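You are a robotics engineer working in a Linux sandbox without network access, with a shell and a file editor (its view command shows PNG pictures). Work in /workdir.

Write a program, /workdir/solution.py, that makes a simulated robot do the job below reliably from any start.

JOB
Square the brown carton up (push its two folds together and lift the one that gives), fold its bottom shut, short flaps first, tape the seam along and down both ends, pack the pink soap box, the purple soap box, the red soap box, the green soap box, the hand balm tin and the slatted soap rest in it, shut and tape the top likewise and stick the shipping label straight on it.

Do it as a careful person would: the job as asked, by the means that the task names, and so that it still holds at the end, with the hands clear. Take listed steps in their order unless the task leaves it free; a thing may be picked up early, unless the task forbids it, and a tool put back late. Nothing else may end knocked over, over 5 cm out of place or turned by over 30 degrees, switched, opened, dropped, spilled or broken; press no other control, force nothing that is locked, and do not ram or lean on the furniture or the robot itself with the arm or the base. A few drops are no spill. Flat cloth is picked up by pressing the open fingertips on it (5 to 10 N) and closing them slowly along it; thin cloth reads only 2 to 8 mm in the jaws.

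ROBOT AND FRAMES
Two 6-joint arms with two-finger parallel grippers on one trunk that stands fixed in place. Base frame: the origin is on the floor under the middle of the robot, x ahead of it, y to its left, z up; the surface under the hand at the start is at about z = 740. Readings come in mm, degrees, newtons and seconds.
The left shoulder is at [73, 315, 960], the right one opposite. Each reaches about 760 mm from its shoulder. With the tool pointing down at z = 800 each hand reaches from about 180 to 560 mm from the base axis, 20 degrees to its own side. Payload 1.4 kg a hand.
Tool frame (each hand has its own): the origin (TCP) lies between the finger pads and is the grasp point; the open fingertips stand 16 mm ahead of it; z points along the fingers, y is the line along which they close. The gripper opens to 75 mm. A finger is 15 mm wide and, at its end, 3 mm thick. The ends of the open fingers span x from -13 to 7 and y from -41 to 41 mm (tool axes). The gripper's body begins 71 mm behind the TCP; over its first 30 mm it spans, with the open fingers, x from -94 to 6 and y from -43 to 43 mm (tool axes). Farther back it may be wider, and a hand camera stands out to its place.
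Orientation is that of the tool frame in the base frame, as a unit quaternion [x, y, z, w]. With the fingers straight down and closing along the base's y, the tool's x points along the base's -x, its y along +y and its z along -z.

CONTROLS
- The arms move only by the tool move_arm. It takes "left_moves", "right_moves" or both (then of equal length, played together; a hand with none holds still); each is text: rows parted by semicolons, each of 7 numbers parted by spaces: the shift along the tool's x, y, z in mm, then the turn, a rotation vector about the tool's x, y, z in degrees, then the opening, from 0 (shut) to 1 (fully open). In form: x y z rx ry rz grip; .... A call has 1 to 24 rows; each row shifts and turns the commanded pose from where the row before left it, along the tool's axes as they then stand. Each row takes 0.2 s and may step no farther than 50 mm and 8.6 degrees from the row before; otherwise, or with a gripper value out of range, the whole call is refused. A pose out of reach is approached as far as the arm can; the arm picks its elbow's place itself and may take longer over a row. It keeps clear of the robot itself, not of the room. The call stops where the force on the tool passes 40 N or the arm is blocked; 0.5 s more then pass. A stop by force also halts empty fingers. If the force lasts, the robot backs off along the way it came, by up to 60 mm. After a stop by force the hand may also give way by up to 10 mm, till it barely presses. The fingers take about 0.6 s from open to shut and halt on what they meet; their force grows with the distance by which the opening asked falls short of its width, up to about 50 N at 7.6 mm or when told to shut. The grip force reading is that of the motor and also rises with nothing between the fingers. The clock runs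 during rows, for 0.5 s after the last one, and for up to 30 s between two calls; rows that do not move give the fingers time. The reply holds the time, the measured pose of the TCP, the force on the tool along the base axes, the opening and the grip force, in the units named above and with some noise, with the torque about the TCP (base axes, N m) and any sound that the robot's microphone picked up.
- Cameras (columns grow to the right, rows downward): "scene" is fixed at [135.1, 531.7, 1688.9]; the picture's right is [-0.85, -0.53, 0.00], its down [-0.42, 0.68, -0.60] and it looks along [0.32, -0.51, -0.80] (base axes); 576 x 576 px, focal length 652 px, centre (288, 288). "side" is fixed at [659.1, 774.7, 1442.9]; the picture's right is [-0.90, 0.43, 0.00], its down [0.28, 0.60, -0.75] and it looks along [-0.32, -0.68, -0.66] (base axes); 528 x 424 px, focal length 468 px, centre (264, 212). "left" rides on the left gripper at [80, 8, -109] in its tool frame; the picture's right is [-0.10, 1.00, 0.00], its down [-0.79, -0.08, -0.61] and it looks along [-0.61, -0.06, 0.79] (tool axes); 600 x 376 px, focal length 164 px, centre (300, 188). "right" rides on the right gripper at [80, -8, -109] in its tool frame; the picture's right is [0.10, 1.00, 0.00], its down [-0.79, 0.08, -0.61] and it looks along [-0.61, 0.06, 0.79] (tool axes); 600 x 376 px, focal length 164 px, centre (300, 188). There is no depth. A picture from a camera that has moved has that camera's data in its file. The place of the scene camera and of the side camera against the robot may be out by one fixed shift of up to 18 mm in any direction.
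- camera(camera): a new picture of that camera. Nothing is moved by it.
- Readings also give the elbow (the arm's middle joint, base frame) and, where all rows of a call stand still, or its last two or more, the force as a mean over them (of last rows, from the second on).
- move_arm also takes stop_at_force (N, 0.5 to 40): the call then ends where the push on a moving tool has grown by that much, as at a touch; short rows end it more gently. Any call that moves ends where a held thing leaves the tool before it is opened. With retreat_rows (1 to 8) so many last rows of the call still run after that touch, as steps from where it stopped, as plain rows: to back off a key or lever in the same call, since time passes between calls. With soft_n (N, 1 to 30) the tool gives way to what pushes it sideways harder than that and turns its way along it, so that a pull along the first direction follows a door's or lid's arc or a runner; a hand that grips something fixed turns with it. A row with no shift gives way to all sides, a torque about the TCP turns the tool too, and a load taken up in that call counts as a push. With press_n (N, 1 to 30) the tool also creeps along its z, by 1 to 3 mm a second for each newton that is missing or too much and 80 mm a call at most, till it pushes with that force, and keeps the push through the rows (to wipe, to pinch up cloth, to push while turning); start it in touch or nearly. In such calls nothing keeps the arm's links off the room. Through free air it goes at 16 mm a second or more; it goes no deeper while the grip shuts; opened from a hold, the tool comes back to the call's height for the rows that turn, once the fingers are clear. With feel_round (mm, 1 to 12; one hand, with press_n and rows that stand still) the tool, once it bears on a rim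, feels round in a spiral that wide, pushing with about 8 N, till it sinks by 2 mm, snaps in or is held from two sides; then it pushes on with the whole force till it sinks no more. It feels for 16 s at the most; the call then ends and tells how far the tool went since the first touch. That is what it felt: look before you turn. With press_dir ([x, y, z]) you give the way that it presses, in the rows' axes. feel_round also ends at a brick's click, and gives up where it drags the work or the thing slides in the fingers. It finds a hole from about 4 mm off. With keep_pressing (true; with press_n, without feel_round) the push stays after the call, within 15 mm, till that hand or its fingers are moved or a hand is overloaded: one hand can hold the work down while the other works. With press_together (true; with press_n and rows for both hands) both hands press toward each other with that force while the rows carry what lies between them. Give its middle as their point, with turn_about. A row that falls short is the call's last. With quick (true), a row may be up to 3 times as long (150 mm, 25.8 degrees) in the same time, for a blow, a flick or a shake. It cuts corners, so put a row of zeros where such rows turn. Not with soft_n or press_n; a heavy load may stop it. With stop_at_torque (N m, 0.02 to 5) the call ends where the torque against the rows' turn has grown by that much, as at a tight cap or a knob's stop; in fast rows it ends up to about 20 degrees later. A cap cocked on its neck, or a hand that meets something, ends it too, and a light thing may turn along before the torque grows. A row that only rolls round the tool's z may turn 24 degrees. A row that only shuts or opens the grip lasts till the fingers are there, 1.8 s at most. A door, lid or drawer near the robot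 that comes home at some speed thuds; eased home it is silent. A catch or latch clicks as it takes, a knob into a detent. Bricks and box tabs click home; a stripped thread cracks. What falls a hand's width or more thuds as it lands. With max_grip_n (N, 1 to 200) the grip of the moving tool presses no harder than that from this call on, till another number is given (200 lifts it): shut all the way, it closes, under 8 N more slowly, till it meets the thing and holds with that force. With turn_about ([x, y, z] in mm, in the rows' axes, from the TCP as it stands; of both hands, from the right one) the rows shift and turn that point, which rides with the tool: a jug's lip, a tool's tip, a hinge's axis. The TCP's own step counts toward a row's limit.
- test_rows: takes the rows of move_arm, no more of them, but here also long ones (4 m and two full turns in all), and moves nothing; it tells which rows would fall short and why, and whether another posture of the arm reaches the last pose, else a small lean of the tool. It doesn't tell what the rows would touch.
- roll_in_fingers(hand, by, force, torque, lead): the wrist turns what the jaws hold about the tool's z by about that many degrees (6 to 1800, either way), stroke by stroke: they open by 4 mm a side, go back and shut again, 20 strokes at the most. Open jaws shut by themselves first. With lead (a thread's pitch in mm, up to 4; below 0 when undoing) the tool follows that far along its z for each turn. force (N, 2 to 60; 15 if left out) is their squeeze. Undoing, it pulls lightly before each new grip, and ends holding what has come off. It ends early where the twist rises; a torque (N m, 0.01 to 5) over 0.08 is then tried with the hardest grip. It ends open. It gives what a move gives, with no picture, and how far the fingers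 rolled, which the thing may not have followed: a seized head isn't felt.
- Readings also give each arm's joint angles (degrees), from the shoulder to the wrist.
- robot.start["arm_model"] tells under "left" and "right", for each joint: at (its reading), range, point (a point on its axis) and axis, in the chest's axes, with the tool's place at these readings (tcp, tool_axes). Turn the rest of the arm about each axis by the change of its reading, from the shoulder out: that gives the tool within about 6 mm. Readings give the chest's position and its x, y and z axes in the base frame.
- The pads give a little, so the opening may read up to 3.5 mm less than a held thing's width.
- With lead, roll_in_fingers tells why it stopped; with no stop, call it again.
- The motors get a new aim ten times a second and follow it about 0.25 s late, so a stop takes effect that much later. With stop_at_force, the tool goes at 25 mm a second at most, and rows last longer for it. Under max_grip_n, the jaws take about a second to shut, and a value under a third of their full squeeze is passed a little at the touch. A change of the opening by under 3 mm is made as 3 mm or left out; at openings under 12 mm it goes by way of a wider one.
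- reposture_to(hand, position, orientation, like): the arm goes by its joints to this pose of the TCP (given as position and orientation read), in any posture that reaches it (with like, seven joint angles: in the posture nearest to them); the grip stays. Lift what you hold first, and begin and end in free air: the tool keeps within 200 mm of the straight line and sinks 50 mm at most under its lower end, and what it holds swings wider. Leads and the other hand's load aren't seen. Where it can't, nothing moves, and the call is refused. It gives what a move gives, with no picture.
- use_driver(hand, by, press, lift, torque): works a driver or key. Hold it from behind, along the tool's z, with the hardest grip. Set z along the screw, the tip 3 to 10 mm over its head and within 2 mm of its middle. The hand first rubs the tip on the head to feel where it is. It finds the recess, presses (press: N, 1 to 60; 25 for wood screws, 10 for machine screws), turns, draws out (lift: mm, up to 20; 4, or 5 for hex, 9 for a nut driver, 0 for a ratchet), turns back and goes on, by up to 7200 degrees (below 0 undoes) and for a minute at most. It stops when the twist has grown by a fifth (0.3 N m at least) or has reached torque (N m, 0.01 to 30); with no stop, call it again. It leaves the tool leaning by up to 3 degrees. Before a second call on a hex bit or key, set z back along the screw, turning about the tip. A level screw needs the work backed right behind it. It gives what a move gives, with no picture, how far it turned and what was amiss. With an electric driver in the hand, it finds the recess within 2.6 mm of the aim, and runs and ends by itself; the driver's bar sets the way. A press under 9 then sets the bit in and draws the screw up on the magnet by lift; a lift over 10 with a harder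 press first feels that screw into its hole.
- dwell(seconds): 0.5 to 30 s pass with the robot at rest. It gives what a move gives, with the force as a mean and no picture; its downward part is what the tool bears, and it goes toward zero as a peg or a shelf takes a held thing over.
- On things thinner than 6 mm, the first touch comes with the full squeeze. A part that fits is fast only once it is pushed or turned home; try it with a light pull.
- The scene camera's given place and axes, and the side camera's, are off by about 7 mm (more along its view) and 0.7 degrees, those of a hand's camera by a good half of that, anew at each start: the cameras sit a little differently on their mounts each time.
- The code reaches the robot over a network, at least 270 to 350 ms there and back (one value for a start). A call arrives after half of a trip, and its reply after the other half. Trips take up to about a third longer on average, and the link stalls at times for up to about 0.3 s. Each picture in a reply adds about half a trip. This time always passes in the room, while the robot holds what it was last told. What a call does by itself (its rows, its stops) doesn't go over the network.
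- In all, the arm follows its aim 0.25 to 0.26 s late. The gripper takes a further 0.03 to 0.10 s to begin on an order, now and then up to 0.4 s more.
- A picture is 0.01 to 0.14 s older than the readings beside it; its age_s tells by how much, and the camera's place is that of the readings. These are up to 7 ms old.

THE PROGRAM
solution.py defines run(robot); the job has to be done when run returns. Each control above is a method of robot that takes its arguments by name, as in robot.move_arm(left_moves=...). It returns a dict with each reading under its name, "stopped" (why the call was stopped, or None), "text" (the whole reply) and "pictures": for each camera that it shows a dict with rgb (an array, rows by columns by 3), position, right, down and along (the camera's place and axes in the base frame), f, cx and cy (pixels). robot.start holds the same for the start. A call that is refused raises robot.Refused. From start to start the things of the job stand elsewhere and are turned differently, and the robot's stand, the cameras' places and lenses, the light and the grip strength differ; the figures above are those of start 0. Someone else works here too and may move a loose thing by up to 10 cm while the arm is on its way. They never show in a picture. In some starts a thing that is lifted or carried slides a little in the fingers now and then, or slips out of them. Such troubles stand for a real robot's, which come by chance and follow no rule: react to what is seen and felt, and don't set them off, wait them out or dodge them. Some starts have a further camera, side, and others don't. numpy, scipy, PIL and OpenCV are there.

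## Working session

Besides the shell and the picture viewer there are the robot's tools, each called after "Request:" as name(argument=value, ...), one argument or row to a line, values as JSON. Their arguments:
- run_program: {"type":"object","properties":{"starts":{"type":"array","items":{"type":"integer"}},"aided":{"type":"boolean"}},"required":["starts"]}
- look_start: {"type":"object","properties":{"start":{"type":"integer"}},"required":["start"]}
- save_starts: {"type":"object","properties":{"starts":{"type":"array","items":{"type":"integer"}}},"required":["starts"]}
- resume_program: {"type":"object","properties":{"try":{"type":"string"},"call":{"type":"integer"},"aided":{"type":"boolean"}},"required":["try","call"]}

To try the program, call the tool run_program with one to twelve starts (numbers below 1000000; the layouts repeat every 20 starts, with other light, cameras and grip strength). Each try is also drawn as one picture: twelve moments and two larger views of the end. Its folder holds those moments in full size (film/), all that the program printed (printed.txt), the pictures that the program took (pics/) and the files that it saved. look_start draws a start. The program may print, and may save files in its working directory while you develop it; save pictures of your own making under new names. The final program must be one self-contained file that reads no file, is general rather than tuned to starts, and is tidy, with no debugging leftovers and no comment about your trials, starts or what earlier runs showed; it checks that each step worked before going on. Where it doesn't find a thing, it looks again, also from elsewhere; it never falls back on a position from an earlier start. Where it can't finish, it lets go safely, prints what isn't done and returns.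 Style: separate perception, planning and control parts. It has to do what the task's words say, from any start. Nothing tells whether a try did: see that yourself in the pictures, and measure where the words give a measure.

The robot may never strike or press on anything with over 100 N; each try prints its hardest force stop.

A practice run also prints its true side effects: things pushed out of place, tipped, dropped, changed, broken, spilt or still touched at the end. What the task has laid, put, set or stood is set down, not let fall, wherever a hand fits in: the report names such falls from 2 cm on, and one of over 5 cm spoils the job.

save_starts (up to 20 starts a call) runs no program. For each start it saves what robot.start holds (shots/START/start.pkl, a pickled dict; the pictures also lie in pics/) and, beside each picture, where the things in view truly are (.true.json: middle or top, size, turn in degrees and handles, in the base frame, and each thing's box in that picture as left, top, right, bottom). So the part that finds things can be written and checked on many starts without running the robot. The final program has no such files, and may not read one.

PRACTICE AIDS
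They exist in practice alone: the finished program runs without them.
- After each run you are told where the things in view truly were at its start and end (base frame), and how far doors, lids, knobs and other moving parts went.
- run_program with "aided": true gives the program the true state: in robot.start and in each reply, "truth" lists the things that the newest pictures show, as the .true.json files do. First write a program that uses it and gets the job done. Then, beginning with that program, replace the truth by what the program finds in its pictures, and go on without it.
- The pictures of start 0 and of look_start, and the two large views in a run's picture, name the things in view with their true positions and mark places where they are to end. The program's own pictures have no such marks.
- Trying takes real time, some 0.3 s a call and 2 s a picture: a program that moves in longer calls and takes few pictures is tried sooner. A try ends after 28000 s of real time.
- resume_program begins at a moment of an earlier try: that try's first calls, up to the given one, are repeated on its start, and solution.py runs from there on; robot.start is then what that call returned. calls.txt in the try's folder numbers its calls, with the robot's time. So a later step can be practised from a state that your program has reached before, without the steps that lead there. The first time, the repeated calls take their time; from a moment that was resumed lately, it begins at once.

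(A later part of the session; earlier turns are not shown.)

```bash
cd /workdir && cat src/j_steps.py
```

```text
# --------------------------------------------------------------------------------------
# Control: the steps of the job
# --------------------------------------------------------------------------------------
def survey(cell):
    """Looks over the bench from many postures, to find the things and how the arms truly stand."""
    cell.room.solids["unknown"] = [Solid(Pose((450, 0, TABLE + 55)), (700, 1400, 90)),
                                   Solid(Pose((700, 0, 900), rot(Y, SHEET_LEAN)), (100, 900, 500))]
    cell.park("left")
    views = []
    for hand in reversed(HANDS):
        for pose in survey_poses(hand):
            cell.travel(hand, pose, 0)
            views.append(cell.view(hand))
        cell.park(hand)
    cell.room.remove("unknown")
    sure = map_bench(views, cell.arms.model, cell.room)
    log("   sure", np.array(sure) * 10); log_things(cell)  #DEV
    if min(sure) < 0.3:
        raise Trouble("not all things on the bench can be made out")
    cell.shear, cell.gun_home = FLAT_SHEAR, cell.room.poses["gun"]


def look_at_lying(cell, shears):
    middle = cell.room.poses["carton"](0, -80 * cos(cell.shear), 80 * sin(cell.shear))
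    cell.look_for("carton", middle, lambda views, span: cell.note_lying(views, span, shears))
    return cell.room.poses["carton"]


def slide_flat(cell):
    """Draws the flat carton under two fingertips to where there is room to open it."""
    arms = cell.arms
    for _ in range(3):
        flat = cell.room.poses["carton"]
        goal = cell.plan.opening_place(flat)
        log("   slide to", fp(goal))  #DEV
        if apart(goal, flat) < 1:
            return
        for hand in HANDS:
            cell.travel(hand, on_flat(flat, hand, 90), 0)
        cell.confirm("carton", cell.note_lying, HANDS)
        arms.move({hand: on_flat(flat, hand, 26) for hand in HANDS}, step=25)
        level = {hand: cell.touch(hand, on_flat(flat, hand, -3)).apply(PUSH_TIP)[2] - TABLE for hand in HANDS}
        drag = 3.5 * unit(goal.p - flat.p + 1e-3 * X)
        arms.move({hand: [on_flat(flat, hand, level[hand], -7 * Z), on_flat(goal, hand, level[hand], drag - 7 * Z),
                          on_flat(goal, hand, level[hand], -7 * Z), on_flat(goal, hand, 90)] for hand in HANDS}, step=10)
        cell.set_lying(goal, FLAT_SHEAR)
        if cell.note_lying([cell.view(hand) for hand in HANDS], 90) < SURE:
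            look_at_lying(cell, (FLAT_SHEAR,))


def reach_folds(cell):
    """Brings a fingertip down beside each fold. Gives the push, and the heights at which the tips meet the table."""
    arms, push = cell.arms, cell.plan.fold_push(cell.room.poses["carton"])[0]
    log("   push at", fp(push.place), push.tilt)  #DEV
    fold_y, fold_z = right_fold(cell.shear, 0)
    cell.travel("left", push.left(FOLD_LEFT + 15, 110, lean=8), push.OPENING["left"])
    cell.travel("right", push.right(fold_y - 15, fold_z + 100), push.OPENING["right"])
    cell.confirm("carton", cell.note_lying, HANDS)
    push, levels = cell.plan.fold_push(cell.room.poses["carton"])[0], {}
    beside = {"left": lambda z: push.left(FOLD_LEFT + 9, z, lean=8), "right": lambda z: push.right(fold_y - 6, z)}
    for hand in HANDS if cell.shear < 12 else ["left"]:
        arms.go(hand, [beside[hand](40), beside[hand](14)], step=25)
        levels[hand] = push.tip(hand, cell.touch(hand, beside[hand](-12)))[2]
        log("   level", hand, push.tip(hand, arms.pose(hand)))  #DEV
        if levels[hand] > 3:
            raise Trouble("a fingertip doesn't get down to the table")
    arms.go("right", beside["right"](levels.get("right", fold_z - 20) + 6), step=25)
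    return push, levels


def open_folds(cell, push, levels):
    """Pushes the folds together at the height of their creases and lifts the right one, till the carton is half open."""
    arms, low = cell.arms, levels["left"] + 1.5

    def squeeze(force, y, z):
        arms.move({"left": push.left(FOLD_LEFT - 2, low, force), "right": push.right(y, z, force)}, step=8)
        log(f"   push {force} y {y:.0f} z {z:.0f}", *(push.tip(h, arms.pose(h)) for h in HANDS))  #DEV
        return push.tip("left", arms.pose("left"))[1] - push.tip("right", arms.pose("right"))[1]

    for height in (7, 8.5, 5.5):
        level = levels["right"] + height
        squeeze(0, FOLD_RIGHT - 8, level)
        for force, lift in ((0, 0), (8, 0), (SQUEEZE, 0), (SQUEEZE, 15), (SQUEEZE, 30)):
            if squeeze(force, FOLD_RIGHT - 5, level + lift) < FOLD_LEFT - FOLD_RIGHT - 24 - 0.6 * force:
                raise Trouble("a fingertip slid over a fold")
        for shear, force in ((20, 25), (30, 18), (45, 11)):
            span = squeeze(force, *right_fold(shear, shear / 5 - 4))
        truth(cell, "45")  #DEV
        if span < 340:
            return
        for force, lift in ((8, 60), (8, 20), (4, 0)):
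            squeeze(force, FOLD_RIGHT - 5, level + lift)
    raise Trouble("the carton doesn't give")


def raise_walls(cell, push, low):
    """Pushes the half open carton on till it leans the other way, and toward the middle of the bench."""
    arms, aside = cell.arms, sidestep(push.place)

    def squeeze(shear, force, rise, lean, shift=0.0):
        y, z = right_fold(max(shear, cell.shear), 6)
        arms.move({"left": push.left(FOLD_LEFT - shift, low + rise, force, lean), "right": push.right(y - shift, z, force)},
                  step=10)
        log(f"   raise {shear} {push.shear(*map(arms.pose, HANDS)):.0f}", *(push.tip(h, arms.pose(h)) for h in HANDS))  #DEV
        return push.shear(*map(arms.pose, HANDS))

    squeeze(60, 7, 0, 22)
    squeeze(65, 6, 12, 22)
    squeeze(82, 5, 13, 30, aside)
    push.place, push.tilt = push.place @ Pose(-aside * Y), 10
    cell.set_lying(cell.room.poses["carton"] @ Pose(-aside * Y), 90)
    if not any(squeeze(99, force, 13, 37) > 99 for force in (3, 5, 7, 9)):
        raise Trouble("the carton doesn't come square")
    truth(cell, "up")  #DEV


def square_up(cell):
    """Opens the flat carton, and bends it well past square so that it springs back to square."""
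    arms = cell.arms
    if cell.shear >= 80:
        return
    if cell.shear < 12:
        slide_flat(cell)
    push, levels = reach_folds(cell)
    if cell.shear < 12:
        open_folds(cell, push, levels)
    raise_walls(cell, push, levels["left"] + 1.5)
    arms.go("right", push.right(*right_fold(106, 10), 2, down=9), step=5)
    arms.go("left", [push.left(FOLD_LEFT + 35, 40, lean=40), push.left(FOLD_LEFT + 135, 140)], step=25)
    truth(cell, "held")  #DEV
    arms.go("right", [push.right(*right_fold(shear, 10), down=down) for shear, down in ((115, 7), (126, 4))], step=10)
    arms.go("right", [push.right(*right_fold(shear, 10)) for shear in (135, 143)], stop_at_force=12)
    arms.dwell(2)
    truth(cell, "over")  #DEV
    arms.go("right", [push.right(*right_fold(shear, 2)) for shear in (130, 120, 110, 100, 90)]
            + [push.right(*right_fold(85, -50))], step=15)
    look_at_lying(cell, (87,))
    if cell.shear < 80:
        raise Trouble("the carton sprang back")


def push_away(cell, by):
    """Pushes the lying tube away from the robot."""
    tube = cell.room.poses["carton"]
    cell.park("right")
    cell.travel("left", behind_flap(tube, 12, 45), 0)
    cell.arms.go("left", [behind_flap(tube, 12), behind_flap(tube, -by), behind_flap(tube, 12 - by),
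                          behind_flap(tube, 12 - by, 45)], step=10)
    cell.set_lying(tube @ Pose(by * X), cell.shear)
    look_at_lying(cell, (cell.shear,))


def stand_up(cell):
    """Stands the squared carton on its top flaps, bottom up."""
    if cell.carton:
        return
    arms, carton = cell.arms, Carton(Pose(), on_flaps=True)
    carton = carton.at(cell.plan.folding_place(carton))
    cell.carton_may_be = [carton]
    if cell.room.poses["carton"].p[0] < 350:
        push_away(cell, 380 - cell.room.poses["carton"].p[0])
    hand, way, ease = cell.plan.tumble(cell.room.poses["carton"], carton.place)
    log("   tumble", hand, "to", fp(carton.place), f"{ease:.2f}")  #DEV
    cell.park(other(hand))
    cell.travel(hand, way[0], 60)
    cell.confirm("carton", cell.note_lying, [hand])
    arms.go(hand, way[1], step=15)
    cell.pinch(hand, "flap", 1.5, 6)
    truth(cell, "pinched")  #DEV
    arms.go(hand, way[2:-2], step=20, turn=6)
    truth(cell, "hanging")  #DEV
    arms.go(hand, way[-2], step=8)
    arms.grip(hand, 30)
    arms.go(hand, way[-1], step=25)
    cell.set_standing(carton)
    cell.look_at_carton()


def push_flaps(cell, which, pose, opening, stages):
    """Folds two flaps at once, by stages counted from where each one rests. Each hand aims ahead by as much as it lags."""
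    arms, carton = cell.arms, cell.carton
    lead = {hand: np.zeros(3) for hand in HANDS}

    def angle(hand, stage):
        return stage + carton.flaps[which[hand]] * max(0, 1 - stage / 90)

    for hand in HANDS:
        cell.travel(hand, pose(carton, hand, angle(hand, 0), 40).shifted(15 * Z), opening)
    cell.confirm("carton", cell.note_standing, HANDS)
    arms.move({hand: pose(carton, hand, angle(hand, 0), 16) for hand in HANDS})
    for last, stage in zip((0, *stages), stages):
        axes = {hand: carton.flap(which[hand], angle(hand, stage)).R for hand in HANDS}
        arms.move({hand: [pose(carton, hand, angle(hand, part)).shifted(axes[hand] @ lead[hand])
                          for part in ((last + stage) / 2, stage)] for hand in HANDS}, step=15)
        for hand in HANDS:
            lag = pose(carton, hand, angle(hand, stage)).apply(PUSH_TIP) - arms.pose(hand).apply(PUSH_TIP)
            lead[hand] += axes[hand].T @ lag * (1 if stage < 45 else 0.7)
            lead[hand] *= min(1, 35 / np.linalg.norm(lead[hand]))
    log(f"   flaps {stage}", *lead.values()); truth(cell, "")  #DEV


def push_short_flaps(cell, *last_stages):
    push_flaps(cell, SHORT_OF, on_short_flap, 20, (15, 27, 40, 55, 72, *last_stages))


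def twist_far_flap(cell, meanwhile=lambda: None):
    """Folds the far long flap over the short ones, far enough to keep them down."""
    arms, carton = cell.arms, cell.carton
    arms.go("right", far_flap_pinch(carton, carton.flaps[FAR]), 45, step=25)
    cell.pinch("right", "flap", 1.5, 6)
    arms.go("right", [far_flap_pinch(carton, angle) for angle in (15, 30, 45)], turn=5)
    truth(cell, "t45")  #DEV
    meanwhile()
    arms.go("right", far_flap_pinch(carton, 60), turn=5)
    arms.dwell(5)
    truth(cell, "t60")  #DEV
    let_go_of_flap(cell, "right", far_flap_pinch(carton, 34))
    cell.set_standing(carton.at(flaps=(0, 31, *np.maximum(carton.flaps[2:], 85))))
    flaps = cell.look_at_carton().flaps
    if flaps[FAR] < 20 or min(flaps[2:]) < 70:
        raise Trouble("the long flap doesn't keep the short ones down")


def overbend_short_flaps(cell):
    """Bends the empty carton's short flaps right in, so that they stay level by themselves."""
    arms, carton = cell.arms, cell.carton
    push_short_flaps(cell, 91, 115, 140, OVERBEND)
    arms.dwell(4)
    arms.move({hand: [on_short_flap(carton, hand, angle, 3) for angle in (140, 115, 90, 65, 40)] for hand in HANDS}, step=25)
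    cell.set_standing(carton.at(flaps=(0, 0, 92, 92)))
    if min(cell.look_at_carton().flaps[2:]) < 83:
        raise Trouble("the short flaps sprang back")


def fold_over_short_flaps(cell):
    if cell.carton.flaps[FAR] < 24:
        cell.park("left")
        cell.travel("right", far_flap_pinch(cell.carton, cell.carton.flaps[FAR]) @ Pose(-60 * Z), 45)
        cell.confirm("carton", cell.note_standing, ["right"])
        twist_far_flap(cell)


def hold_and_fold_over(cell):
    """Folds the full carton's short flaps in, and holds both with one hand till a long flap lies over them."""
    arms, carton = cell.arms, cell.carton
    push_short_flaps(cell, 91)
    arms.move({"right": arms.aim("right").shifted(carton.place.R @ (25 * X)),
               "left": across_short_flaps(carton, 47, 3, 28, (4, 0), x=-5)}, {"left": 0}, step=15)
    arms.go("left", [across_short_flaps(carton, y, height, lean) for y, height, lean in ((22, 7, 28), (-47, 9, 30), (-47, 1, 32))],
            step=15)
    arms.go("left", across_short_flaps(carton, -47, -1, 38, (4, 4)), turn=4)
    truth(cell, "bar")  #DEV
    pressing = arms.pose("right")
    arms.go("right", [pressing.shifted(carton.place.R @ away) for away in ((0, -25, 30), (0, -70, 100))], step=25)
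    arms.go("right", far_flap_pinch(carton, 0) @ Pose(-60 * Z), 45, step=25)
    away = [across_short_flaps(carton, -47, 22, 35), across_short_flaps(carton, -20, 100, 30, x=-30)]
    twist_far_flap(cell, lambda: arms.go("left", away, step=25))


def carry(cell, goal):
    """Takes the standing carton by its near flap to goal, and keeps hold of the flap."""
    arms, carton = cell.arms, cell.carton
    hold = near_flap_pinch(carton, carton.flaps[NEAR])
    cell.park("right")
    cell.travel("left", hold @ Pose(-60 * Z), 45)
    cell.confirm("carton", cell.note_standing, ["left"])
    cell.carton_may_be = [carton.at(carton.place.toward(goal, part)) for part in (0.5, 1)]
    arms.go("left", hold, step=25)
    cell.pinch("left", "flap", 1.5, 6)
    arms.go("left", [near_flap_pinch(carton.at(carton.place.toward(goal, part).shifted(2 * Z)), 0)
                     for part in np.linspace(0, 1.03, 9)[1:]], step=20, turn=5)
    cell.set_standing(carton.at(goal))
    arms.go("left", near_flap_pinch(cell.carton, 0))
    truth(cell, "carried")  #DEV


def let_go_of_flap(cell, hand, pinch):
    cell.arms.go(hand, pinch)
    cell.arms.grip(hand, 24)
    cell.arms.go(hand, pinch @ Pose(-70 * Z))


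def turn_to_tape(cell):
    """Takes the carton to where it is taped, and bends its near flap over the crease's stiff start."""
    goal = cell.plan.taping_place(cell.carton)
    log("   taping place", fp(goal))  #DEV
    carry(cell, goal)
    cell.arms.go("left", [near_flap_pinch(cell.carton, angle) for angle in (12, 24, 35)], turn=5)
    cell.arms.dwell(3)
    truth(cell, "t35")  #DEV
    let_go_of_flap(cell, "left", near_flap_pinch(cell.carton, 20))
    cell.set_standing(cell.carton.at(flaps=(18, 26, 84, 84)))
    cell.look_at_carton()


def fold_long_flaps(cell):
    """Presses both long flaps down, so that they spring back no more than halfway."""
    arms, carton = cell.arms, cell.carton
    push_flaps(cell, LONG_OF, on_long_flap, 50, (12, 25, 40, 57, 76, 94))
    arms.dwell(8)
    arms.move({hand: [arms.pose(hand).shifted(up * Z) for up in (10, 85)] for hand in HANDS}, step=20)
    cell.set_standing(carton.at(flaps=(51, 51, 87, 87)))
    if min(cell.look_at_carton().flaps[:2]) < 42:
        raise Trouble("the long flaps sprang back")
```

```bash
cd /workdir && cat src/k_steps.py
```

```text
def take_gun(cell, hold):
    arms, cell.sought = cell.arms, "gun"
    near = (cell.room.poses["gun"] @ hold).shifted(50 * Z)
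    cell.travel("right", near.shifted(60 * Z), 65)
    cell.confirm("gun", cell.finder("gun"), ["right"])
    gun = cell.room.poses["gun"]
    lower_fingers(arms, "right", gun @ hold, 45)
    cell.pinch("right", "gun's handle", HANDLE_WIDTH - 4.5, HANDLE_WIDTH + 2)
    hold = Pose(gun.inv().apply(arms.pose("right").p) * (1, 0, 1), hold.R)
    cell.hold("right", "gun", hold)
    arms.go("right", [with_gun(gun.shifted(up * Z), hold) for up in (0, 30, 110)], step=22)


def lower_fingers(arms, hand, grasp, height, look=lambda: None):
    """Lowers open fingers round a thing, making up for what the soft arm misses just above it.
    look may give a better grasp from there."""
    arms.go(hand, grasp.shifted(height * Z), step=20)
    miss = grasp.p + height * Z - arms.pose(hand).p
    grasp = (look() or grasp).shifted(miss)
    arms.go(hand, [grasp.shifted(height * Z), grasp], stop_at_force=10)
    if arms.pose(hand).p[2] > grasp.p[2] - miss[2] + 7:
        raise Trouble("the fingers came down on something")


def bring_gun(cell, gun):
    _, hold = cell.holds["right"]
    cell.travel("right", gun @ hold, held=placed(hold.inv(), GUN_BALLS), aim=lambda pose: with_gun(pose @ hold.inv(), hold))


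def lay_gun(cell, gun):
    arms, (_, hold) = cell.arms, cell.holds["right"]
    bring_gun(cell, gun.shifted(110 * Z))
    arms.go("right", with_gun(gun.shifted(15 * Z), hold), step=25)
    arms.go("right", [with_gun(gun, hold), gun @ hold], step=7)
    cell.release("right", 65, gun)
    arms.go("right", (gun @ hold).shifted(110 * Z))
    cell.confirm("gun", cell.finder("gun"), ["right"])


def fetch_gun(cell):
    """Lays the gun crosswise on its board, where the hand can take it head down."""
    place, ease = cell.plan.regrasp_place()
    log("   regrasp at", fp(place), f"{ease:.2f}")  #DEV
    take_gun(cell, CARRY_HOLD)
    lay_gun(cell, place)


def return_gun(cell):
    take_gun(cell, CARRY_HOLD)
    lay_gun(cell, cell.gun_home)


class Roller:
    """Leads the gun's roller over the carton, and steers it back whenever it has left the seam."""

    def __init__(self, cell):
        self.cell, self.aside = cell, 0.0

    def run(self, *way, step=8.0):
        """way holds (y, height over the top, tilt, push along the seam, push upward)."""
        arms, carton, (_, hold) = self.cell.arms, self.cell.carton, self.cell.holds["right"]
        arms.go("right", [with_gun(gun_on(carton, y, height, tilt, self.aside), hold, carton.place.R @ (0, ahead, up))
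                          for y, height, tilt, ahead, up in way], step=step, turn=4)
        astray = (carton.place.inv() @ arms.pose("right") @ hold.inv()).apply(ROLLER)[0]
        self.aside = float(np.clip(self.aside - 0.7 * astray, -12, 12))
        log_gun(self.cell, way[-1])  #DEV


def hold_flaps_shut(cell):
    carton = cell.carton
    cell.travel("left", astride_seam(carton, 90), 72)
    cell.arms.go("left", [astride_seam(carton, *press) for press in ((50, 0), (25, 10), (0, 18))], step=10)
    cell.arms.go("left", astride_seam(carton, 0, 24), 35)
    log("   holds at", carton.place.inv().apply(cell.arms.pose("left")(7, 0, FINGERTIP)) - carton.top * Z); truth(cell, "shut")  #DEV


def start_tape(arms, roller):
    """Presses the tape's end on the wall and rolls upward, till the tape is heard coming off the roll."""
    for push in (6.5, 8.5, 10.5):
        roller.run((-150, -43, 0, 0, 0))
        roller.run((-129, -43, 0, 0, 0), (-129, -43, 0, push, 0))
        arms.heard.clear()
        roller.run((-129, -23, 0, push - 0.5, 2), (-129, -15, 0, 5, 2), step=6)
        if "rip" in arms.heard:
            return
        roller.run((-150, -15, 0, 0, 0))
    raise Trouble("the tape doesn't stick")


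def cut_tape(arms, roller):
    """Tips the gun back till its blade meets the wall."""
    arms.heard.clear()
    for tilt, push in ((34, 4), (28, 5), (22, 6)):
        roller.run((115, -43, tilt, -push, 0))
        if "snap" in arms.heard:
            return
    log("   no snap")  #DEV


def tape_seam(cell):
    """Runs the tape up one end, along the seam and down the other end, while the left hand holds the flaps."""
    arms, carton, roller = cell.arms, cell.carton, Roller(cell)
    take_gun(cell, TAPING_HOLD)
    _, hold = cell.holds["right"]
    bring_gun(cell, gun_on(carton, -150, -20, 8, x=-190))
    hold_flaps_shut(cell)
    arms.go("right", [with_gun(gun_on(carton, -158, -45, 5, x), hold) for x in (-130, 0)], step=25)
    start_tape(arms, roller)
    roller.run((-129, -3, 0, 2.5, 2), (-128, 8, 0, 1.2, 2), (-122, 18, 0, 1, 2), (-114, 16, 0, 1, 0), (-107, 14, 0, 1.5, -5))
    roller.run((-34, 14, 3, 1.5, -8), step=10)
    arms.go("left", [astride_seam(carton, 0), astride_seam(carton, 30)], step=15)
    arms.go("left", beside_seam(carton, 30), 0)
    arms.go("left", [beside_seam(carton, 0), beside_seam(carton, 0, 22)], step=10)
    truth(cell, "beside")  #DEV
    roller.run((78, 14, 42, 1.5, -8), step=12)
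    roller.run((102, 14, 42, 1.5, -5), (116, 10, 42, 1, -3), (119, -10, 44, 0, -2), (115, -20, 45, -4, -2))
    roller.run((115, -40, 46, -5, -2), step=7)
    cut_tape(arms, roller)
    arms.go("right", [with_gun(gun_on(carton, *pose), hold) for pose in ((150, -45, 25), (145, 10, 10, -190))], step=25)
    arms.go("left", [beside_seam(carton, 0), beside_seam(carton, 45)], step=25)
    cell.set_standing(carton.at(flaps=SHUT))
    cell.park("left")
    lay_gun(cell, cell.room.poses["gun"])
    if min(cell.look_at_carton().flaps[:2]) < 72:
        raise Trouble("the tape doesn't hold the flaps")


def roll_over(cell, offset, heights, becomes):
    """Clamps the carton between the hands, this far along from its middle, and rolls it a quarter turn."""
    arms, start = cell.arms, cell.carton.place @ Pose(offset[0] * Y)
    goal = cell.plan.turning_place(start, heights)
    cell.carton_may_be = [becomes(goal @ Pose(-offset[1] * Y))]
    log("   turning place", fp(goal))  #DEV
    for hand in HANDS:
        cell.travel(hand, clamping(hand, start, heights[0] + 60, 0, 50), 65 * (hand == "right"))
    cell.confirm("carton", cell.note_standing, HANDS)
    arms.move({hand: clamping(hand, start, heights[0], 0, 22) for hand in HANDS})
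    arms.move({hand: [clamping(hand, start, heights[0], 0, force=force) for force in (0, 9)] for hand in HANDS}, step=10)
    span = [start.inv().apply(arms.tip(hand)) for hand in HANDS]
    log("   clamped", *span); truth(cell, "clamped")  #DEV
    ways = {hand: quarter_turn(hand, start, goal, heights, 9) for hand in HANDS}
    arms.move({hand: way[:2] for hand, way in ways.items()}, step=7)
    arms.move({hand: way[2:-1] for hand, way in ways.items()}, step=18, turn=7)
    log("   turned", *[goal.inv().apply(arms.tip(hand)) for hand in HANDS]); truth(cell, "turned")  #DEV
    arms.move({hand: way[-1] for hand, way in ways.items()}, step=7)
    arms.move({hand: [clamping(hand, goal, heights[1], 90, gap) for gap in (3, 25)] for hand in HANDS}, step=10)
    arms.move({hand: clamping(hand, goal, heights[1] + 60, 90, 50) for hand in HANDS})
    cell.set_standing(cell.carton_may_be[0])
    cell.look_at_carton()


def turn_on_end(cell):
    if cell.carton.on_flaps:
        roll_over(cell, (0, 8), (ON_FLAPS - 8, HALF_LENGTH + CARD / 2), CartonOnEnd)


def turn_top_up(cell):
    if isinstance(cell.carton, CartonOnEnd):
        roll_over(cell, (16, 0), (HALF_LENGTH + CARD / 2, ON_BOTTOM + 16), lambda place: Carton(place, on_flaps=False))


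def move_to_fold(cell):
    goal = cell.plan.folding_place(cell.carton)
    log("   folding place", fp(goal))  #DEV
    carry(cell, goal)
    let_go_of_flap(cell, "left", near_flap_pinch(cell.carton, 0))
    cell.look_at_carton()


def find_goods(cell):
    board = cell.room.poses["goods board"]
    cell.park("right")
    views = [cell.look(board(x, 0, BOARD), ["left"], 250, 75)[0] for x in (-70, 70)]
    cell.room.remove("goods")
    for name in GOODS:
        cell.room.poses[name] = board.shifted(BOARD * Z)
        if cell.finder(name)(views, 160) < SURE:
            cell.look_for_thing(name)


def pick_up(cell, name, hold):
    arms, width, cell.sought = cell.arms, GOODS[name][1], name

    def look():
        cell.confirm(name, cell.finder(name), ["left"])
        return cell.room.poses[name] @ hold

    cell.travel("left", (cell.room.poses[name] @ hold).shifted(70 * Z), ITEM_OPENING)
    lower_fingers(arms, "left", cell.room.poses[name] @ hold, 34, look)
    cell.pinch("left", name, width - 5, width + 4, force=10)
    cell.hold("left", name, hold)
    arms.go("left", (cell.room.poses[name] @ hold).shifted(60 * Z), step=20)


def put_down(cell, way, place):
    """Brings what the left hand holds down along way to place, and goes back up empty."""
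    arms, (name, hold) = cell.arms, cell.holds["left"]
    cell.travel("left", way[0], held=placed(hold.inv(), goods_balls(name)))
    arms.go("left", way[1:-1], step=25)
    arms.go("left", way[-1], step=6)
    if arms.width("left") < GOODS[name][1] - 6:
        raise Trouble(f"the {name} slipped away")
    cell.release("left", GOODS[name][1] + 12, place)
    arms.go("left", way[-2::-1], step=30)


def put_aside(cell, place):
    _, hold = cell.holds["left"]
    put_down(cell, [(place @ hold).shifted(up * Z) for up in (70, 12, 0)], place)


def pack(cell, name):
    """Sets one of the goods on the lower of two stacks in the carton."""
    carton, room = cell.carton, cell.room
    if name in room.solids and carton.holds(room.poses[name].p):
        return
    hold, ease = cell.plan.pick(name)
    log("   pick", name, f"{ease:.2f}")  #DEV
    if ease < 0.2:
        hold, _ = cell.plan.pick(name, leans=(-10, 0, 10, 20))
        pick_up(cell, name, hold)
        put_aside(cell, cell.plan.relay_place(name, hold))
        hold, _ = cell.plan.pick(name)
    floor, end = min((room.floor_under(carton.place(-3, end * STACK_AT, 0), name) - TABLE, end) for end in (-1, 1))
    pick_up(cell, name, hold)
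    put_down(cell, [in_carton(carton, name, end, floor, above) for above in (*np.linspace(212 - floor, 12, 6), 1)],
             carton.place @ upright((-3, end * STACK_AT, floor), 90))
    cell.finder(name)([cell.view("left")], 30)


def packing(name):
    def step(cell):
        pack(cell, name)

    step.__name__ = "pack the " + name
    return step


def turn_to_label(cell):
    """Pushes the shut carton round, till the right hand can bring the label in along its seam."""
    arms, carton = cell.arms, cell.carton
    (yaw, *_), ease = cell.plan.labelling(carton)
    log("   label plan", yaw, _, f"{ease:.2f}")  #DEV
    for hand in HANDS:
        cell.travel(hand, beside_wall(carton, hand, 14, carton.top + 30), 0)
    arms.move({hand: beside_wall(carton, hand, 14, carton.top - 25) for hand in HANDS}, step=20)
    turned = [carton.at(upright(carton.place.p, part)) for part in np.linspace(carton.place.yaw, yaw, 7)]
    arms.move({hand: [beside_wall(each, hand, -4, carton.top - 25) for each in turned] for hand in HANDS}, step=12)
    arms.move({hand: [beside_wall(turned[-1], hand, 14, carton.top + up) for up in (-25, 40)] for hand in HANDS}, step=20)
    cell.set_standing(turned[-1])
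    cell.look_at_carton()


def stick_label(cell):
    arms, carton = cell.arms, cell.carton
    (_, side, tilt, skew), _ = cell.plan.labelling(carton)
    spot = label_spot(carton, side)
    cell.park("left")
    cell.look_for_thing("feeder")
    label = cell.room.poses["feeder"]
    cell.travel("right", label_pinch(label, tilt, skew, -30), 30)
    arms.approach("right", label_pinch(label, tilt, skew, -10), label_pinch(label, tilt, skew), step=10)
    cell.pinch("right", "label", -1, 2.5)
    log_label(cell, "pinched", label)  #DEV
    arms.go("right", [label_pinch(label.shifted(up * Z), tilt, skew, depth) for up, depth in ((10, 3), (30, -27))], step=7)
    arms.go("right", label_pinch(label.shifted(90 * Z), tilt, skew, -47), step=20)
    log_label(cell, "peeled", label)  #DEV
    cell.travel("right", label_pinch(spot.shifted(80 * Z), tilt, skew), held=[(0, 0, 40, 40), (0, 0, 80, 40)])
    log_label(cell, "over", spot)  #DEV
    arms.go("right", [label_pinch(spot.shifted(up * Z), tilt, skew) for up in (40, 7)], step=10)
    log_label(cell, "down", spot)  #DEV
    cell.travel("left", on_label(spot, 35, 0, 50), 0)
    arms.go("left", [on_label(spot, 35, 0, 0), on_label(spot, 35, 0, 0, 8)], step=10)
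    arms.grip("right", 14)
    holding_pose = arms.aim("right")
    arms.go("right", [holding_pose.shifted(spot.R @ away) for away in ((-15, 0, 3), (-40, 0, 10))], step=6)
    arms.go("right", holding_pose.shifted(spot.R @ (-90, 0, 50)), step=20)
    log_label(cell, "free", spot)  #DEV
    arms.go("left", [on_label(spot, 35, 0, 0), on_label(spot, 35, 0, 20)], step=15)
    for x in (0, -40):
        arms.go("left", [on_label(spot, x, 0, *press) for press in ((20, 0), (0, 0), (0, 8), (0, 0), (20, 0))], step=15)
    arms.go("left", on_label(spot, -40, 0, 70))
    log_label(cell, "end", spot)  #DEV
    cell.park(*HANDS)
```

```bash
cd /workdir && ./mk
```

```text
(no output)
```

Request:
run_program(
  starts=[3,37,4],
  aided=true,
)

```text
start 3: the program ran to its end; ended at 283 s after 137 calls; force stops 0; side effects: none; picture: runs/078_start3/film.png
truly, at the start (base frame, mm): pink soap box middle [342.0, 325.0, 766.0], turned -79.0 degrees; brown carton inside top [344.0, 58.0, 823.0], turned -88.0 degrees; purple soap box middle [355.0, 236.0, 766.0], turned -81.0 degrees; red soap box middle [454.0, 340.0, 766.0], turned -83.0 degrees; green soap box middle [467.0, 251.0, 766.0], turned -85.0 degrees; hand balm tin middle [553.0, 356.0, 763.0], turned -82.0 degrees; slatted soap rest middle [581.0, 267.0, 760.0], turned 8.0 degrees; shipping label middle [521.0, -464.0, 826.0], turned -95.0 degrees; brown carton back bottom flap middle [302.0, -103.0, 751.0], turned to 0.0 degrees (shut 90.0, open 0.0); brown carton back wall middle [394.0, -100.0, 751.0], turned to 178.0 degrees (shut 90.0, open 0.0); brown carton front bottom flap middle [297.0, 57.0, 742.0], turned to 0.0 degrees (shut 90.0, open 0.0); brown carton left bottom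 flap middle [300.0, 87.0, 748.0], turned to 0.0 degrees (shut 90.0, open 0.0); brown carton right wall middle [395.0, -130.0, 745.0], turned to 2.0 degrees (shut 90.0, open 0.0); order board middle [460.0, 296.0, 745.0], turned -82.0 degrees; brown carton left wall middle [388.0, 90.0, 748.0], turned to 2.0 degrees (shut 90.0, open 0.0); brown carton back top flap middle [485.0, -97.0, 751.0], turned to 0.0 degrees (shut 90.0, open 0.0)
truly, at the end (base frame, mm): brown carton middle [284.0, 18.0, 871.0], turned -90.0 degrees; pink soap box middle [342.0, 325.0, 766.0], turned -79.0 degrees; brown carton inside top [366.0, 19.0, 916.0], turned -90.0 degrees; purple soap box middle [355.0, 236.0, 766.0], turned -81.0 degrees; red soap box middle [454.0, 340.0, 766.0], turned -83.0 degrees; green soap box middle [467.0, 251.0, 766.0], turned -85.0 degrees; hand balm tin middle [553.0, 356.0, 763.0], turned -82.0 degrees; slatted soap rest middle [581.0, 267.0, 760.0], turned 8.0 degrees; shipping label middle [521.0, -464.0, 826.0], turned -95.0 degrees; brown carton left bottom flap middle [365.0, 121.0, 959.0], turned to -0.0 degrees (shut 90.0, open 0.0); brown carton right bottom flap middle [366.0, -103.0, 959.0], turned to -0.0 degrees (shut 90.0, open 0.0); brown carton left wall middle [365.0, 121.0, 871.0], turned to 82.8 degrees (shut 90.0, open 0.0); brown carton right wall middle [366.0, -103.0, 871.0], turned to 82.8 degrees (shut 90.0, open 0.0); brown carton front bottom flap middle [284.0, 18.0, 963.0], turned to 0.1 degrees (shut 90.0, open 0.0); brown carton back bottom flap middle [450.0, -1.0, 963.0], turned to -4.0 degrees (shut 90.0, open 0.0); brown carton left top flap middle [365.0, 120.0, 784.0], turned to 1.2 degrees (shut 90.0, open 0.0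)
truly, parts that move: brown carton back bottom flap turns from 90 (shut) to 0 (open) degrees: 0 at the start, -18.7 to 0 on the way, -4 at the end; brown carton back wall turns from 90 (shut) to 0 (open) degrees: 178 at the start, 45 to 178 on the way, 97.2 at the end; brown carton front bottom flap turns from 90 (shut) to 0 (open) degrees: 0 at the start, 0 to 0.1 on the way, 0.1 at the end; brown carton left bottom flap turns from 90 (shut) to 0 (open) degrees: 0 at the start, 0 to 0 on the way, -0 at the end; brown carton right wall turns from 90 (shut) to 0 (open) degrees: 2 at the start, 2 to 135 on the way, 82.8 at the end; brown carton left wall turns from 90 (shut) to 0 (open) degrees: 2 at the start, 2 to 135 on the way, 82.8 at the end; brown carton back top flap turns from 90 (shut) to 0 (open) degrees: 0 at the start, -0.5 to 0 on the way, -0.5 at the end; brown carton right top flap turns from 90 (shut) to 0 (open) degrees: -0 at the start, -0 to -0 on the way, 0 at the end
overbend short flaps: the carton has been moved
overbend short flaps: the carton has been moved
overbend short flaps: the carton has been moved
overbend short flaps: the carton has been moved

start 37: the program ran to its end; ended at 626 s after 316 calls; force stops 0; side effects: none; picture: runs/078_start37/film.png
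truly, at the start (base frame, mm): brown carton middle [288.0, 27.0, 742.0], turned -96.0 degrees; pink soap box middle [263.0, 332.0, 766.0], turned -85.0 degrees; brown carton inside top [244.0, 32.0, 823.0], turned -96.0 degrees; purple soap box middle [266.0, 242.0, 766.0], turned -87.0 degrees; red soap box middle [375.0, 336.0, 766.0], turned -89.0 degrees; green soap box middle [379.0, 246.0, 766.0], turned -91.0 degrees; hand balm tin middle [475.0, 343.0, 763.0], turned -88.0 degrees; slatted soap rest middle [495.0, 251.0, 760.0], turned 2.0 degrees; shipping label middle [399.0, -460.0, 826.0], turned -100.0 degrees; brown carton back wall middle [271.0, -132.0, 751.0], turned to 178.0 degrees (shut 90.0, open 0.0); order board middle [377.0, 291.0, 745.0], turned -88.0 degrees; brown carton left wall middle [291.0, 57.0, 748.0], turned to 2.0 degrees (shut 90.0, open 0.0); brown carton front bottom flap middle [197.0, 37.0, 742.0], turned to 0.0 degrees (shut 90.0, open 0.0); brown carton back bottom flap middle [180.0, -122.0, 751.0], turned to 0.0 degrees (shut 90.0, open 0.0); brown carton left bottom flap middle [204.0, 67.0, 748.0], turned to 0.0 degrees (shut 90.0, open 0.0); brown carton front top flap middle [379.0, 18.0, 742.0], turned to 0.0 degrees (shut 90.0, open 0.0)
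truly, at the end (base frame, mm): brown carton middle [371.0, -74.0, 853.0], turned 75.0 degrees; pink soap box middle [263.0, 332.0, 766.0], turned -85.0 degrees; purple soap box middle [266.0, 242.0, 766.0], turned -87.0 degrees; red soap box middle [375.0, 336.0, 766.0], turned -89.0 degrees; green soap box middle [379.0, 246.0, 766.0], turned -91.0 degrees; hand balm tin middle [475.0, 343.0, 763.0], turned -88.0 degrees; slatted soap rest middle [495.0, 251.0, 760.0], turned 2.0 degrees; shipping label middle [399.0, -460.0, 826.0], turned -100.0 degrees; brown carton back wall middle [413.0, 84.0, 854.0], turned to 92.4 degrees (shut 90.0, open 0.0); brown carton front top flap middle [283.0, -50.0, 853.0], turned to 1.0 degrees (shut 90.0, open 0.0); brown carton back top flap middle [324.0, 108.0, 854.0], turned to -0.3 degrees (shut 90.0, open 0.0); brown carton back bottom flap middle [451.0, 32.0, 852.0], turned to 90.3 degrees (shut 90.0, open 0.0); brown carton left wall middle [391.0, 1.0, 965.0], turned to 87.6 degrees (shut 90.0, open 0.0); brown carton front bottom flap middle [430.0, -48.0, 855.0], turned to 90.3 degrees (shut 90.0, open 0.0); brown carton left bottom flap middle [434.0, -11.0, 925.0], turned to 92.3 degrees (shut 90.0, open 0.0); brown carton left top flap middle [306.0, 23.0, 964.0], turned to 1.1 degrees (shut 90.0, open 0.0)
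truly, parts that move: brown carton back wall turns from 90 (shut) to 0 (open) degrees: 178 at the start, 45 to 178 on the way, 92.4 at the end; brown carton left wall turns from 90 (shut) to 0 (open) degrees: 2 at the start, 2 to 135 on the way, 87.6 at the end; brown carton front bottom flap turns from 90 (shut) to 0 (open) degrees: 0 at the start, -2.1 to 90.4 on the way, 90.3 at the end; brown carton back bottom flap turns from 90 (shut) to 0 (open) degrees: 0 at the start, -18.5 to 90.4 on the way, 90.3 at the end; brown carton left bottom flap turns from 90 (shut) to 0 (open) degrees: 0 at the start, 0 to 157.6 on the way, 92.3 at the end; brown carton front top flap turns from 90 (shut) to 0 (open) degrees: 0 at the start, 0 to 2.1 on the way, 1 at the end; brown carton back top flap turns from 90 (shut) to 0 (open) degrees: 0 at the start, -0.3 to 1.7 on the way, -0.3 at the end; brown carton right top flap turns from 90 (shut) to 0 (open) degrees: -0 at the start, -0 to -0 on the way, -0 at the end
turn top up: the carton has been moved
turn top up: the carton has been moved
turn top up: the carton has been moved
turn top up: the carton has been moved

start 4: the program ran to its end; ended at 460 s after 232 calls; force stops 0; side effects: none; picture: runs/078_start4/film.png
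truly, at the start (base frame, mm): brown carton middle [372.0, 150.0, 742.0], turned -90.0 degrees; pink soap box middle [503.0, 585.0, 766.0], turned -159.0 degrees; brown carton inside top [327.0, 150.0, 823.0], turned -90.0 degrees; purple soap box middle [418.0, 558.0, 766.0], turned -161.0 degrees; red soap box middle [538.0, 478.0, 766.0], turned -163.0 degrees; green soap box middle [452.0, 450.0, 766.0], turned -165.0 degrees; hand balm tin middle [570.0, 383.0, 763.0], turned -162.0 degrees; slatted soap rest middle [488.0, 340.0, 760.0], turned -72.0 degrees; shipping label middle [450.0, -354.0, 826.0], turned -90.0 degrees; brown carton back bottom flap middle [281.0, -10.0, 751.0], turned to 0.0 degrees (shut 90.0, open 0.0); brown carton back wall middle [372.0, -10.0, 751.0], turned to 178.0 degrees (shut 90.0, open 0.0); brown carton front bottom flap middle [281.0, 150.0, 742.0], turned to 0.0 degrees (shut 90.0, open 0.0); brown carton left bottom flap middle [285.0, 180.0, 748.0], turned to 0.0 degrees (shut 90.0, open 0.0); brown carton left wall middle [372.0, 180.0, 748.0], turned to 2.0 degrees (shut 90.0, open 0.0); brown carton back top flap middle [463.0, -10.0, 751.0], turned to 0.0 degrees (shut 90.0, open 0.0); brown carton front top flap middle [463.0, 150.0, 742.0], turned to 0.0 degrees (shut 90.0, open 0.0)
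truly, at the end (base frame, mm): brown carton middle [377.0, -67.0, 871.0], turned -24.0 degrees; pink soap box middle [503.0, 585.0, 766.0], turned -159.0 degrees; purple soap box middle [418.0, 558.0, 766.0], turned -161.0 degrees; red soap box middle [538.0, 478.0, 766.0], turned -163.0 degrees; green soap box middle [452.0, 450.0, 766.0], turned -165.0 degrees; hand balm tin middle [570.0, 383.0, 763.0], turned -162.0 degrees; slatted soap rest middle [488.0, 340.0, 760.0], turned -72.0 degrees; shipping label middle [450.0, -354.0, 826.0], turned -90.0 degrees; red tape gun middle [302.0, -351.0, 780.0], turned -65.0 degrees; brown carton left bottom flap middle [348.0, 34.0, 917.0], turned to 91.4 degrees (shut 90.0, open 0.0); brown carton back bottom flap middle [437.0, 50.0, 947.0], turned to 53.1 degrees (shut 90.0, open 0.0); packing tool board middle [416.0, -292.0, 745.0], turned -90.0 degrees; brown carton front bottom flap middle [390.0, -38.0, 947.0], turned to 51.7 degrees (shut 90.0, open 0.0); brown carton left wall middle [312.0, 52.0, 871.0], turned to 87.6 degrees (shut 90.0, open 0.0); label feeder middle [476.0, -354.0, 788.0], turned -90.0 degrees; brown carton back wall middle [450.0, 80.0, 871.0], turned to 92.4 degrees (shut 90.0, open 0.0)
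truly, parts that move: brown carton back bottom flap turns from 90 (shut) to 0 (open) degrees: 0 at the start, -19.1 to 90.4 on the way, 53.1 at the end; brown carton back wall turns from 90 (shut) to 0 (open) degrees: 178 at the start, 45 to 178 on the way, 92.4 at the end; brown carton front bottom flap turns from 90 (shut) to 0 (open) degrees: 0 at the start, -6.2 to 88.9 on the way, 51.7 at the end; brown carton left bottom flap turns from 90 (shut) to 0 (open) degrees: 0 at the start, 0 to 154 on the way, 91.4 at the end; brown carton left wall turns from 90 (shut) to 0 (open) degrees: 2 at the start, 2 to 135 on the way, 87.6 at the end; brown carton back top flap turns from 90 (shut) to 0 (open) degrees: 0 at the start, -0.1 to 2.3 on the way, 2.3 at the end; brown carton front top flap turns from 90 (shut) to 0 (open) degrees: 0 at the start, -1.1 to 0.3 on the way, -0.3 at the end; brown carton right bottom flap turns from 90 (shut) to 0 (open) degrees: -0 at the start, -0 to 161.2 on the way, 95.8 at the end
tape seam: the right hand can't reach that far
tape seam: the right hand can't reach that far
tape seam: the right hand can't reach that far
tape seam: the right hand can't reach that far
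```

```bash
cd /workdir && ./lg 78 3 "== 2" | grep -v "^ push [0-9]\|^ raise\|^ level" | head -50; ./lg 78 37 "== 10" | head -30; ./lg 78 4 "== 7" | head -40
```

```text
#### 078_start3
== 2 stand_up [73] t=152.9 real 154
 tumble left to (360,0,0.0) 0.83
 lying (389,2,0.6) shear 89 sure 0.91
 [76] TRUE (392,-2,0.5) z84 up[0 -0.1 57 ] shear 90.1
 [79] TRUE pinched (394,-2,1.4) z84 up[-0.6 0.1 57 ] BBF=-19 shear 89.6
 [81] TRUE hanging (367,10,-1.2) z138 up[-56.9 1.2 3.2] BBF=-5 shear 85.3
 standing (366,-0,0.5) flaps [-1 -3 -1 -1] sure 0.55
 [88] TRUE (366,9,-2.2) z131 up[-57 0 0] flaps 0 -4 -0 -0 shear 82.8
 standing (363,-3,3.3) flaps [4 -5 -1 -1] sure 0.53
 [88] TRUE (366,9,-2.2) z131 up[-57 0 0] flaps 0 -4 -0 -0 shear 82.8
 standing (364,0,-1.7) flaps [-3 -5 -1 -5] sure 0.47
 [92] TRUE (366,9,-2.2) z131 up[-57 0 0] flaps 0 -4 -0 -0 shear 82.8
 standing (364,0,-1.7) flaps [-3 -5 -1 -5] sure 0.47
 [92] TRUE (366,9,-2.2) z131 up[-57 0 0] flaps 0 -4 -0 -0 shear 82.8
 standing (365,-0,0.4) flaps [-6 -3 1 -2] sure 0.60
 [96] TRUE (366,9,-2.2) z131 up[-57 0 0] flaps 0 -4 -0 -0 shear 82.8
== 3 overbend_short_flaps [97] t=199.9 real 206
 standing (364,11,3.8) flaps [1 -2 1 -2] sure 0.66
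 [101] TRUE (366,9,-2.2) z131 up[-57 0 0] flaps 0 -4 -0 -0 shear 82.8
!! [101] the carton has been moved ['overbend_short_flaps:1800', 'push_short_flaps:1776', 'push_flaps:1762']
 [102] TRUE trouble (366,9,-2.2) z131 up[-57 0 0] flaps 0 -4 -0 -0 shear 82.8
 anew [5.4 5.6 5.8 5.7 4.7 4.5 4.2 3.9] (367,1,1.2) [-2 -4 50 52]
 [110] TRUE (366,9,-2.2) z131 up[-57 0 0] flaps 0 -4 -0 -0 shear 82.8
 standing (362,13,8.1) flaps [-1 -5 54 52] sure 0.38
 [114] TRUE (366,9,-2.2) z131 up[-57 0 0] flaps 0 -4 -0 -0 shear 82.8
!! [114] the carton has been moved ['overbend_short_flaps:1800', 'push_short_flaps:1776', 'push_flaps:1762']
 [115] TRUE trouble (366,9,-2.2) z131 up[-57 0 0] flaps 0 -4 -0 -0 shear 82.8
 anew [5.5 5.3 5.4 5.5 4.5 4.4 4.6 3.8] (367,1,1.6) [-2 -5 53 57]
 [121] TRUE (366,9,-2.2) z131 up[-57 0 0] flaps 0 -4 -0 -0 shear 82.8
 standing (363,0,0.0) flaps [0 -5 54 59] sure 0.52
 [125] TRUE (366,9,-2.2) z131 up[-57 0 0] flaps 0 -4 -0 -0 shear 82.8
!! [125] the carton has been moved ['overbend_short_flaps:1800', 'push_short_flaps:1776', 'push_flaps:1762']
 [126] TRUE trouble (366,9,-2.2) z131 up[-57 0 0] flaps 0 -4 -0 -0 shear 82.8
 anew [4.9 5.5 4.7 4.8 4.3 4.4 4.2 4.1] (365,-2,3.1) [-2 -4 -5 -0]
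 [132] TRUE (366,9,-2.2) z131 up[-57 0 0] flaps 0 -4 -0 -0 shear 82.8
 standing (362,11,3.4) flaps [5 -2 0 0] sure 0.51
 [136] TRUE (365,10,-1.4) z131 up[-57 0.2 -0.4] flaps 0 -4 -0 -0 shear 82.8
!! [136] the carton has been moved ['overbend_short_flaps:1800', 'push_short_flaps:1776', 'push_flaps:1762']
 [137] TRUE trouble (365,10,-1.4) z131 up[-57 0.2 -0.4] flaps 0 -4 -0 -0 shear 82.8
!! GAVE UP
#### 078_start37
== 10 turn_top_up [266] t=520.9 real 635
 turning place (400,0,80.0)
 standing (389,8,76.4) flaps [-1 -3 3 -0] sure 0.52
 [270] TRUE (392,4,75.1) z113 up[-0.1 57 1 ] LBF=92 shear 87.6
!! [270] the carton has been moved ['turn_top_up:2038', 'roll_over:2015']
 [271] TRUE trouble (392,4,75.1) z113 up[-0.1 57 1 ] LBF=92 shear 87.6
 anew [5.9 5.9 5.5 5.5 4.9 4.7 3.2 3.4 3.2] (388,4,75.4) [-0 -9 -0 -3]
 [281] TRUE (392,4,75.1) z113 up[-0.1 57 1 ] LBF=92 shear 87.6
 turning place (400,0,80.0)
 standing (390,7,76.7) flaps [-0 -9 3 2] sure 0.51
 [285] TRUE (392,4,75.1) z113 up[-0.1 57 1 ] LBF=92 shear 87.6
!! [285] the carton has been moved ['turn_top_up:2038', 'roll_over:2015']
 [286] TRUE trouble (392,4,75.1) z113 up[-0.1 57 1 ] LBF=92 shear 87.6
 anew [6.2 6.2 5.9 5.7 5.2 4.9 3.5 3.3 3.3] (388,4,75.4) [-1 -8 -0 -3]
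 [296] TRUE (392,4,75.1) z113 up[-0.1 57 1 ] LBF=92 shear 87.6
 turning place (400,0,80.0)
 standing (390,7,76.6) flaps [-1 -9 3 3] sure 0.55
 [300] TRUE (392,4,75.1) z113 up[-0.1 57 1 ] LBF=92 shear 87.6
!! [300] the carton has been moved ['turn_top_up:2038', 'roll_over:2015']
 [301] TRUE trouble (392,4,75.1) z113 up[-0.1 57 1 ] LBF=92 shear 87.6
 anew [6.4 6.3 5.9 5.6 5.1 5 3.4 3.6 3.7] (388,3,75.6) [-2 -12 -0 -4]
 [311] TRUE (392,4,75.1) z113 up[-0.1 57 1 ] LBF=92 shear 87.6
 turning place (400,0,80.0)
 standing (391,8,76.9) flaps [-2 -12 3 -3] sure 0.52
 [315] TRUE (392,4,75.1) z113 up[-0.1 57 1 ] LBF=92 shear 87.6
!! [315] the carton has been moved ['turn_top_up:2038', 'roll_over:2015']
 [316] TRUE trouble (392,4,75.1) z113 up[-0.1 57 1 ] LBF=92 shear 87.6
!! GAVE UP
#### 078_start4
== 7 fetch_gun [168] t=333.9 real 371
 regrasp at (245,-271,-65.0) 0.98
 gun (317,-236,0.8) sure 0.68 err [-3.7 -1.8 0.8] z40
 gun (245,-273,-65.2) sure 0.62 err [-2 0.1 -0.2] z40
== 8 tape_seam [181] t=357.0 real 401
 gun (243,-274,-63.8) sure 0.58 err [-3.6 -0.9 1.2] z40
 TEXT[185] ["right hand out of reach, approached as far as the arm can: row 4 (row 4: the arm would meet the robot's body; short by 9.0 mm and 0.0 degrees)"]
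!! [186] the right hand can't reach that far ['tape_seam:1982', 'take_gun:1886', 'lower_fingers:1899', 'go:1403']
 [187] TRUE trouble (413,6,64.5) z131 up[-57 0.1 -0.1] flaps 52 53 ? 91 shear 87.6
 gun (245,-273,-64.9) sure 0.65 err [-1.7 0.4 0.1] z40
 anew [8.6 5.4 6.5 6.3 7.3 7.4 8.4 6.8] (410,6,65.8) [53 54 87 90]
 [197] TRUE (414,6,65.1) z131 up[-57 0 -0.1] flaps 52 53 96 91 shear 87.6
 gun (244,-275,-64.1) sure 0.57 err [-3.3 -1.8 0.9] z40
 TEXT[200] ["right hand out of reach, approached as far as the arm can: row 4 (row 4: the arm would meet the robot's body; short by 4.0 mm and 0.0 degrees)"]
!! [201] the right hand can't reach that far ['tape_seam:1982', 'take_gun:1886', 'lower_fingers:1899', 'go:1403']
 [202] TRUE trouble (413,6,64.5) z131 up[-57 0.1 -0.1] flaps 52 53 ? 91 shear 87.6
 gun (245,-273,-65.0) sure 0.64 err [-1.8 0.1 -0 ] z40
 anew [8.8 5.5 6.4 6.5 7.6 7.6 8.8 6.6] (410,6,65.7) [53 54 87 91]
 [212] TRUE (414,6,65.1) z131 up[-57 0 -0.1] flaps 52 53 96 91 shear 87.6
 gun (244,-275,-64.0) sure 0.57 err [-3.3 -1.7 1 ] z40
 TEXT[215] ["right hand out of reach, approached as far as the arm can: row 4 (row 4: the arm would meet the robot's body; short by 6.0 mm and 0.0 degrees)"]
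!! [216] the right hand can't reach that far ['tape_seam:1982', 'take_gun:1886', 'lower_fingers:1899', 'go:1403']
 [217] TRUE trouble (413,6,64.5) z131 up[-57 0.1 -0.1] flaps 52 53 ? 91 shear 87.6
 gun (245,-273,-64.9) sure 0.58 err [-1.9 0.5 0.1] z40
 anew [8.7 5.6 6.7 6.3 7.3 7.5 8.7 6.9] (410,7,65.8) [53 54 86 90]
 [227] TRUE (414,6,65.1) z131 up[-57 0 -0.1] flaps 52 53 96 91 shear 87.6
 gun (244,-275,-64.0) sure 0.57 err [-3.3 -1.6 1 ] z40
 TEXT[230] ["right hand out of reach, approached as far as the arm can: row 4 (row 4: the arm would meet the robot's body; short by 8.0 mm and 0.0 degrees)"]
!! [231] the right hand can't reach that far ['tape_seam:1982', 'take_gun:1886', 'lower_fingers:1899', 'go:1403']
 [232] TRUE trouble (413,6,64.5) z131 up[-57 0.1 -0.1] flaps 52 53 ? 91 shear 87.6
!! GAVE UP
```

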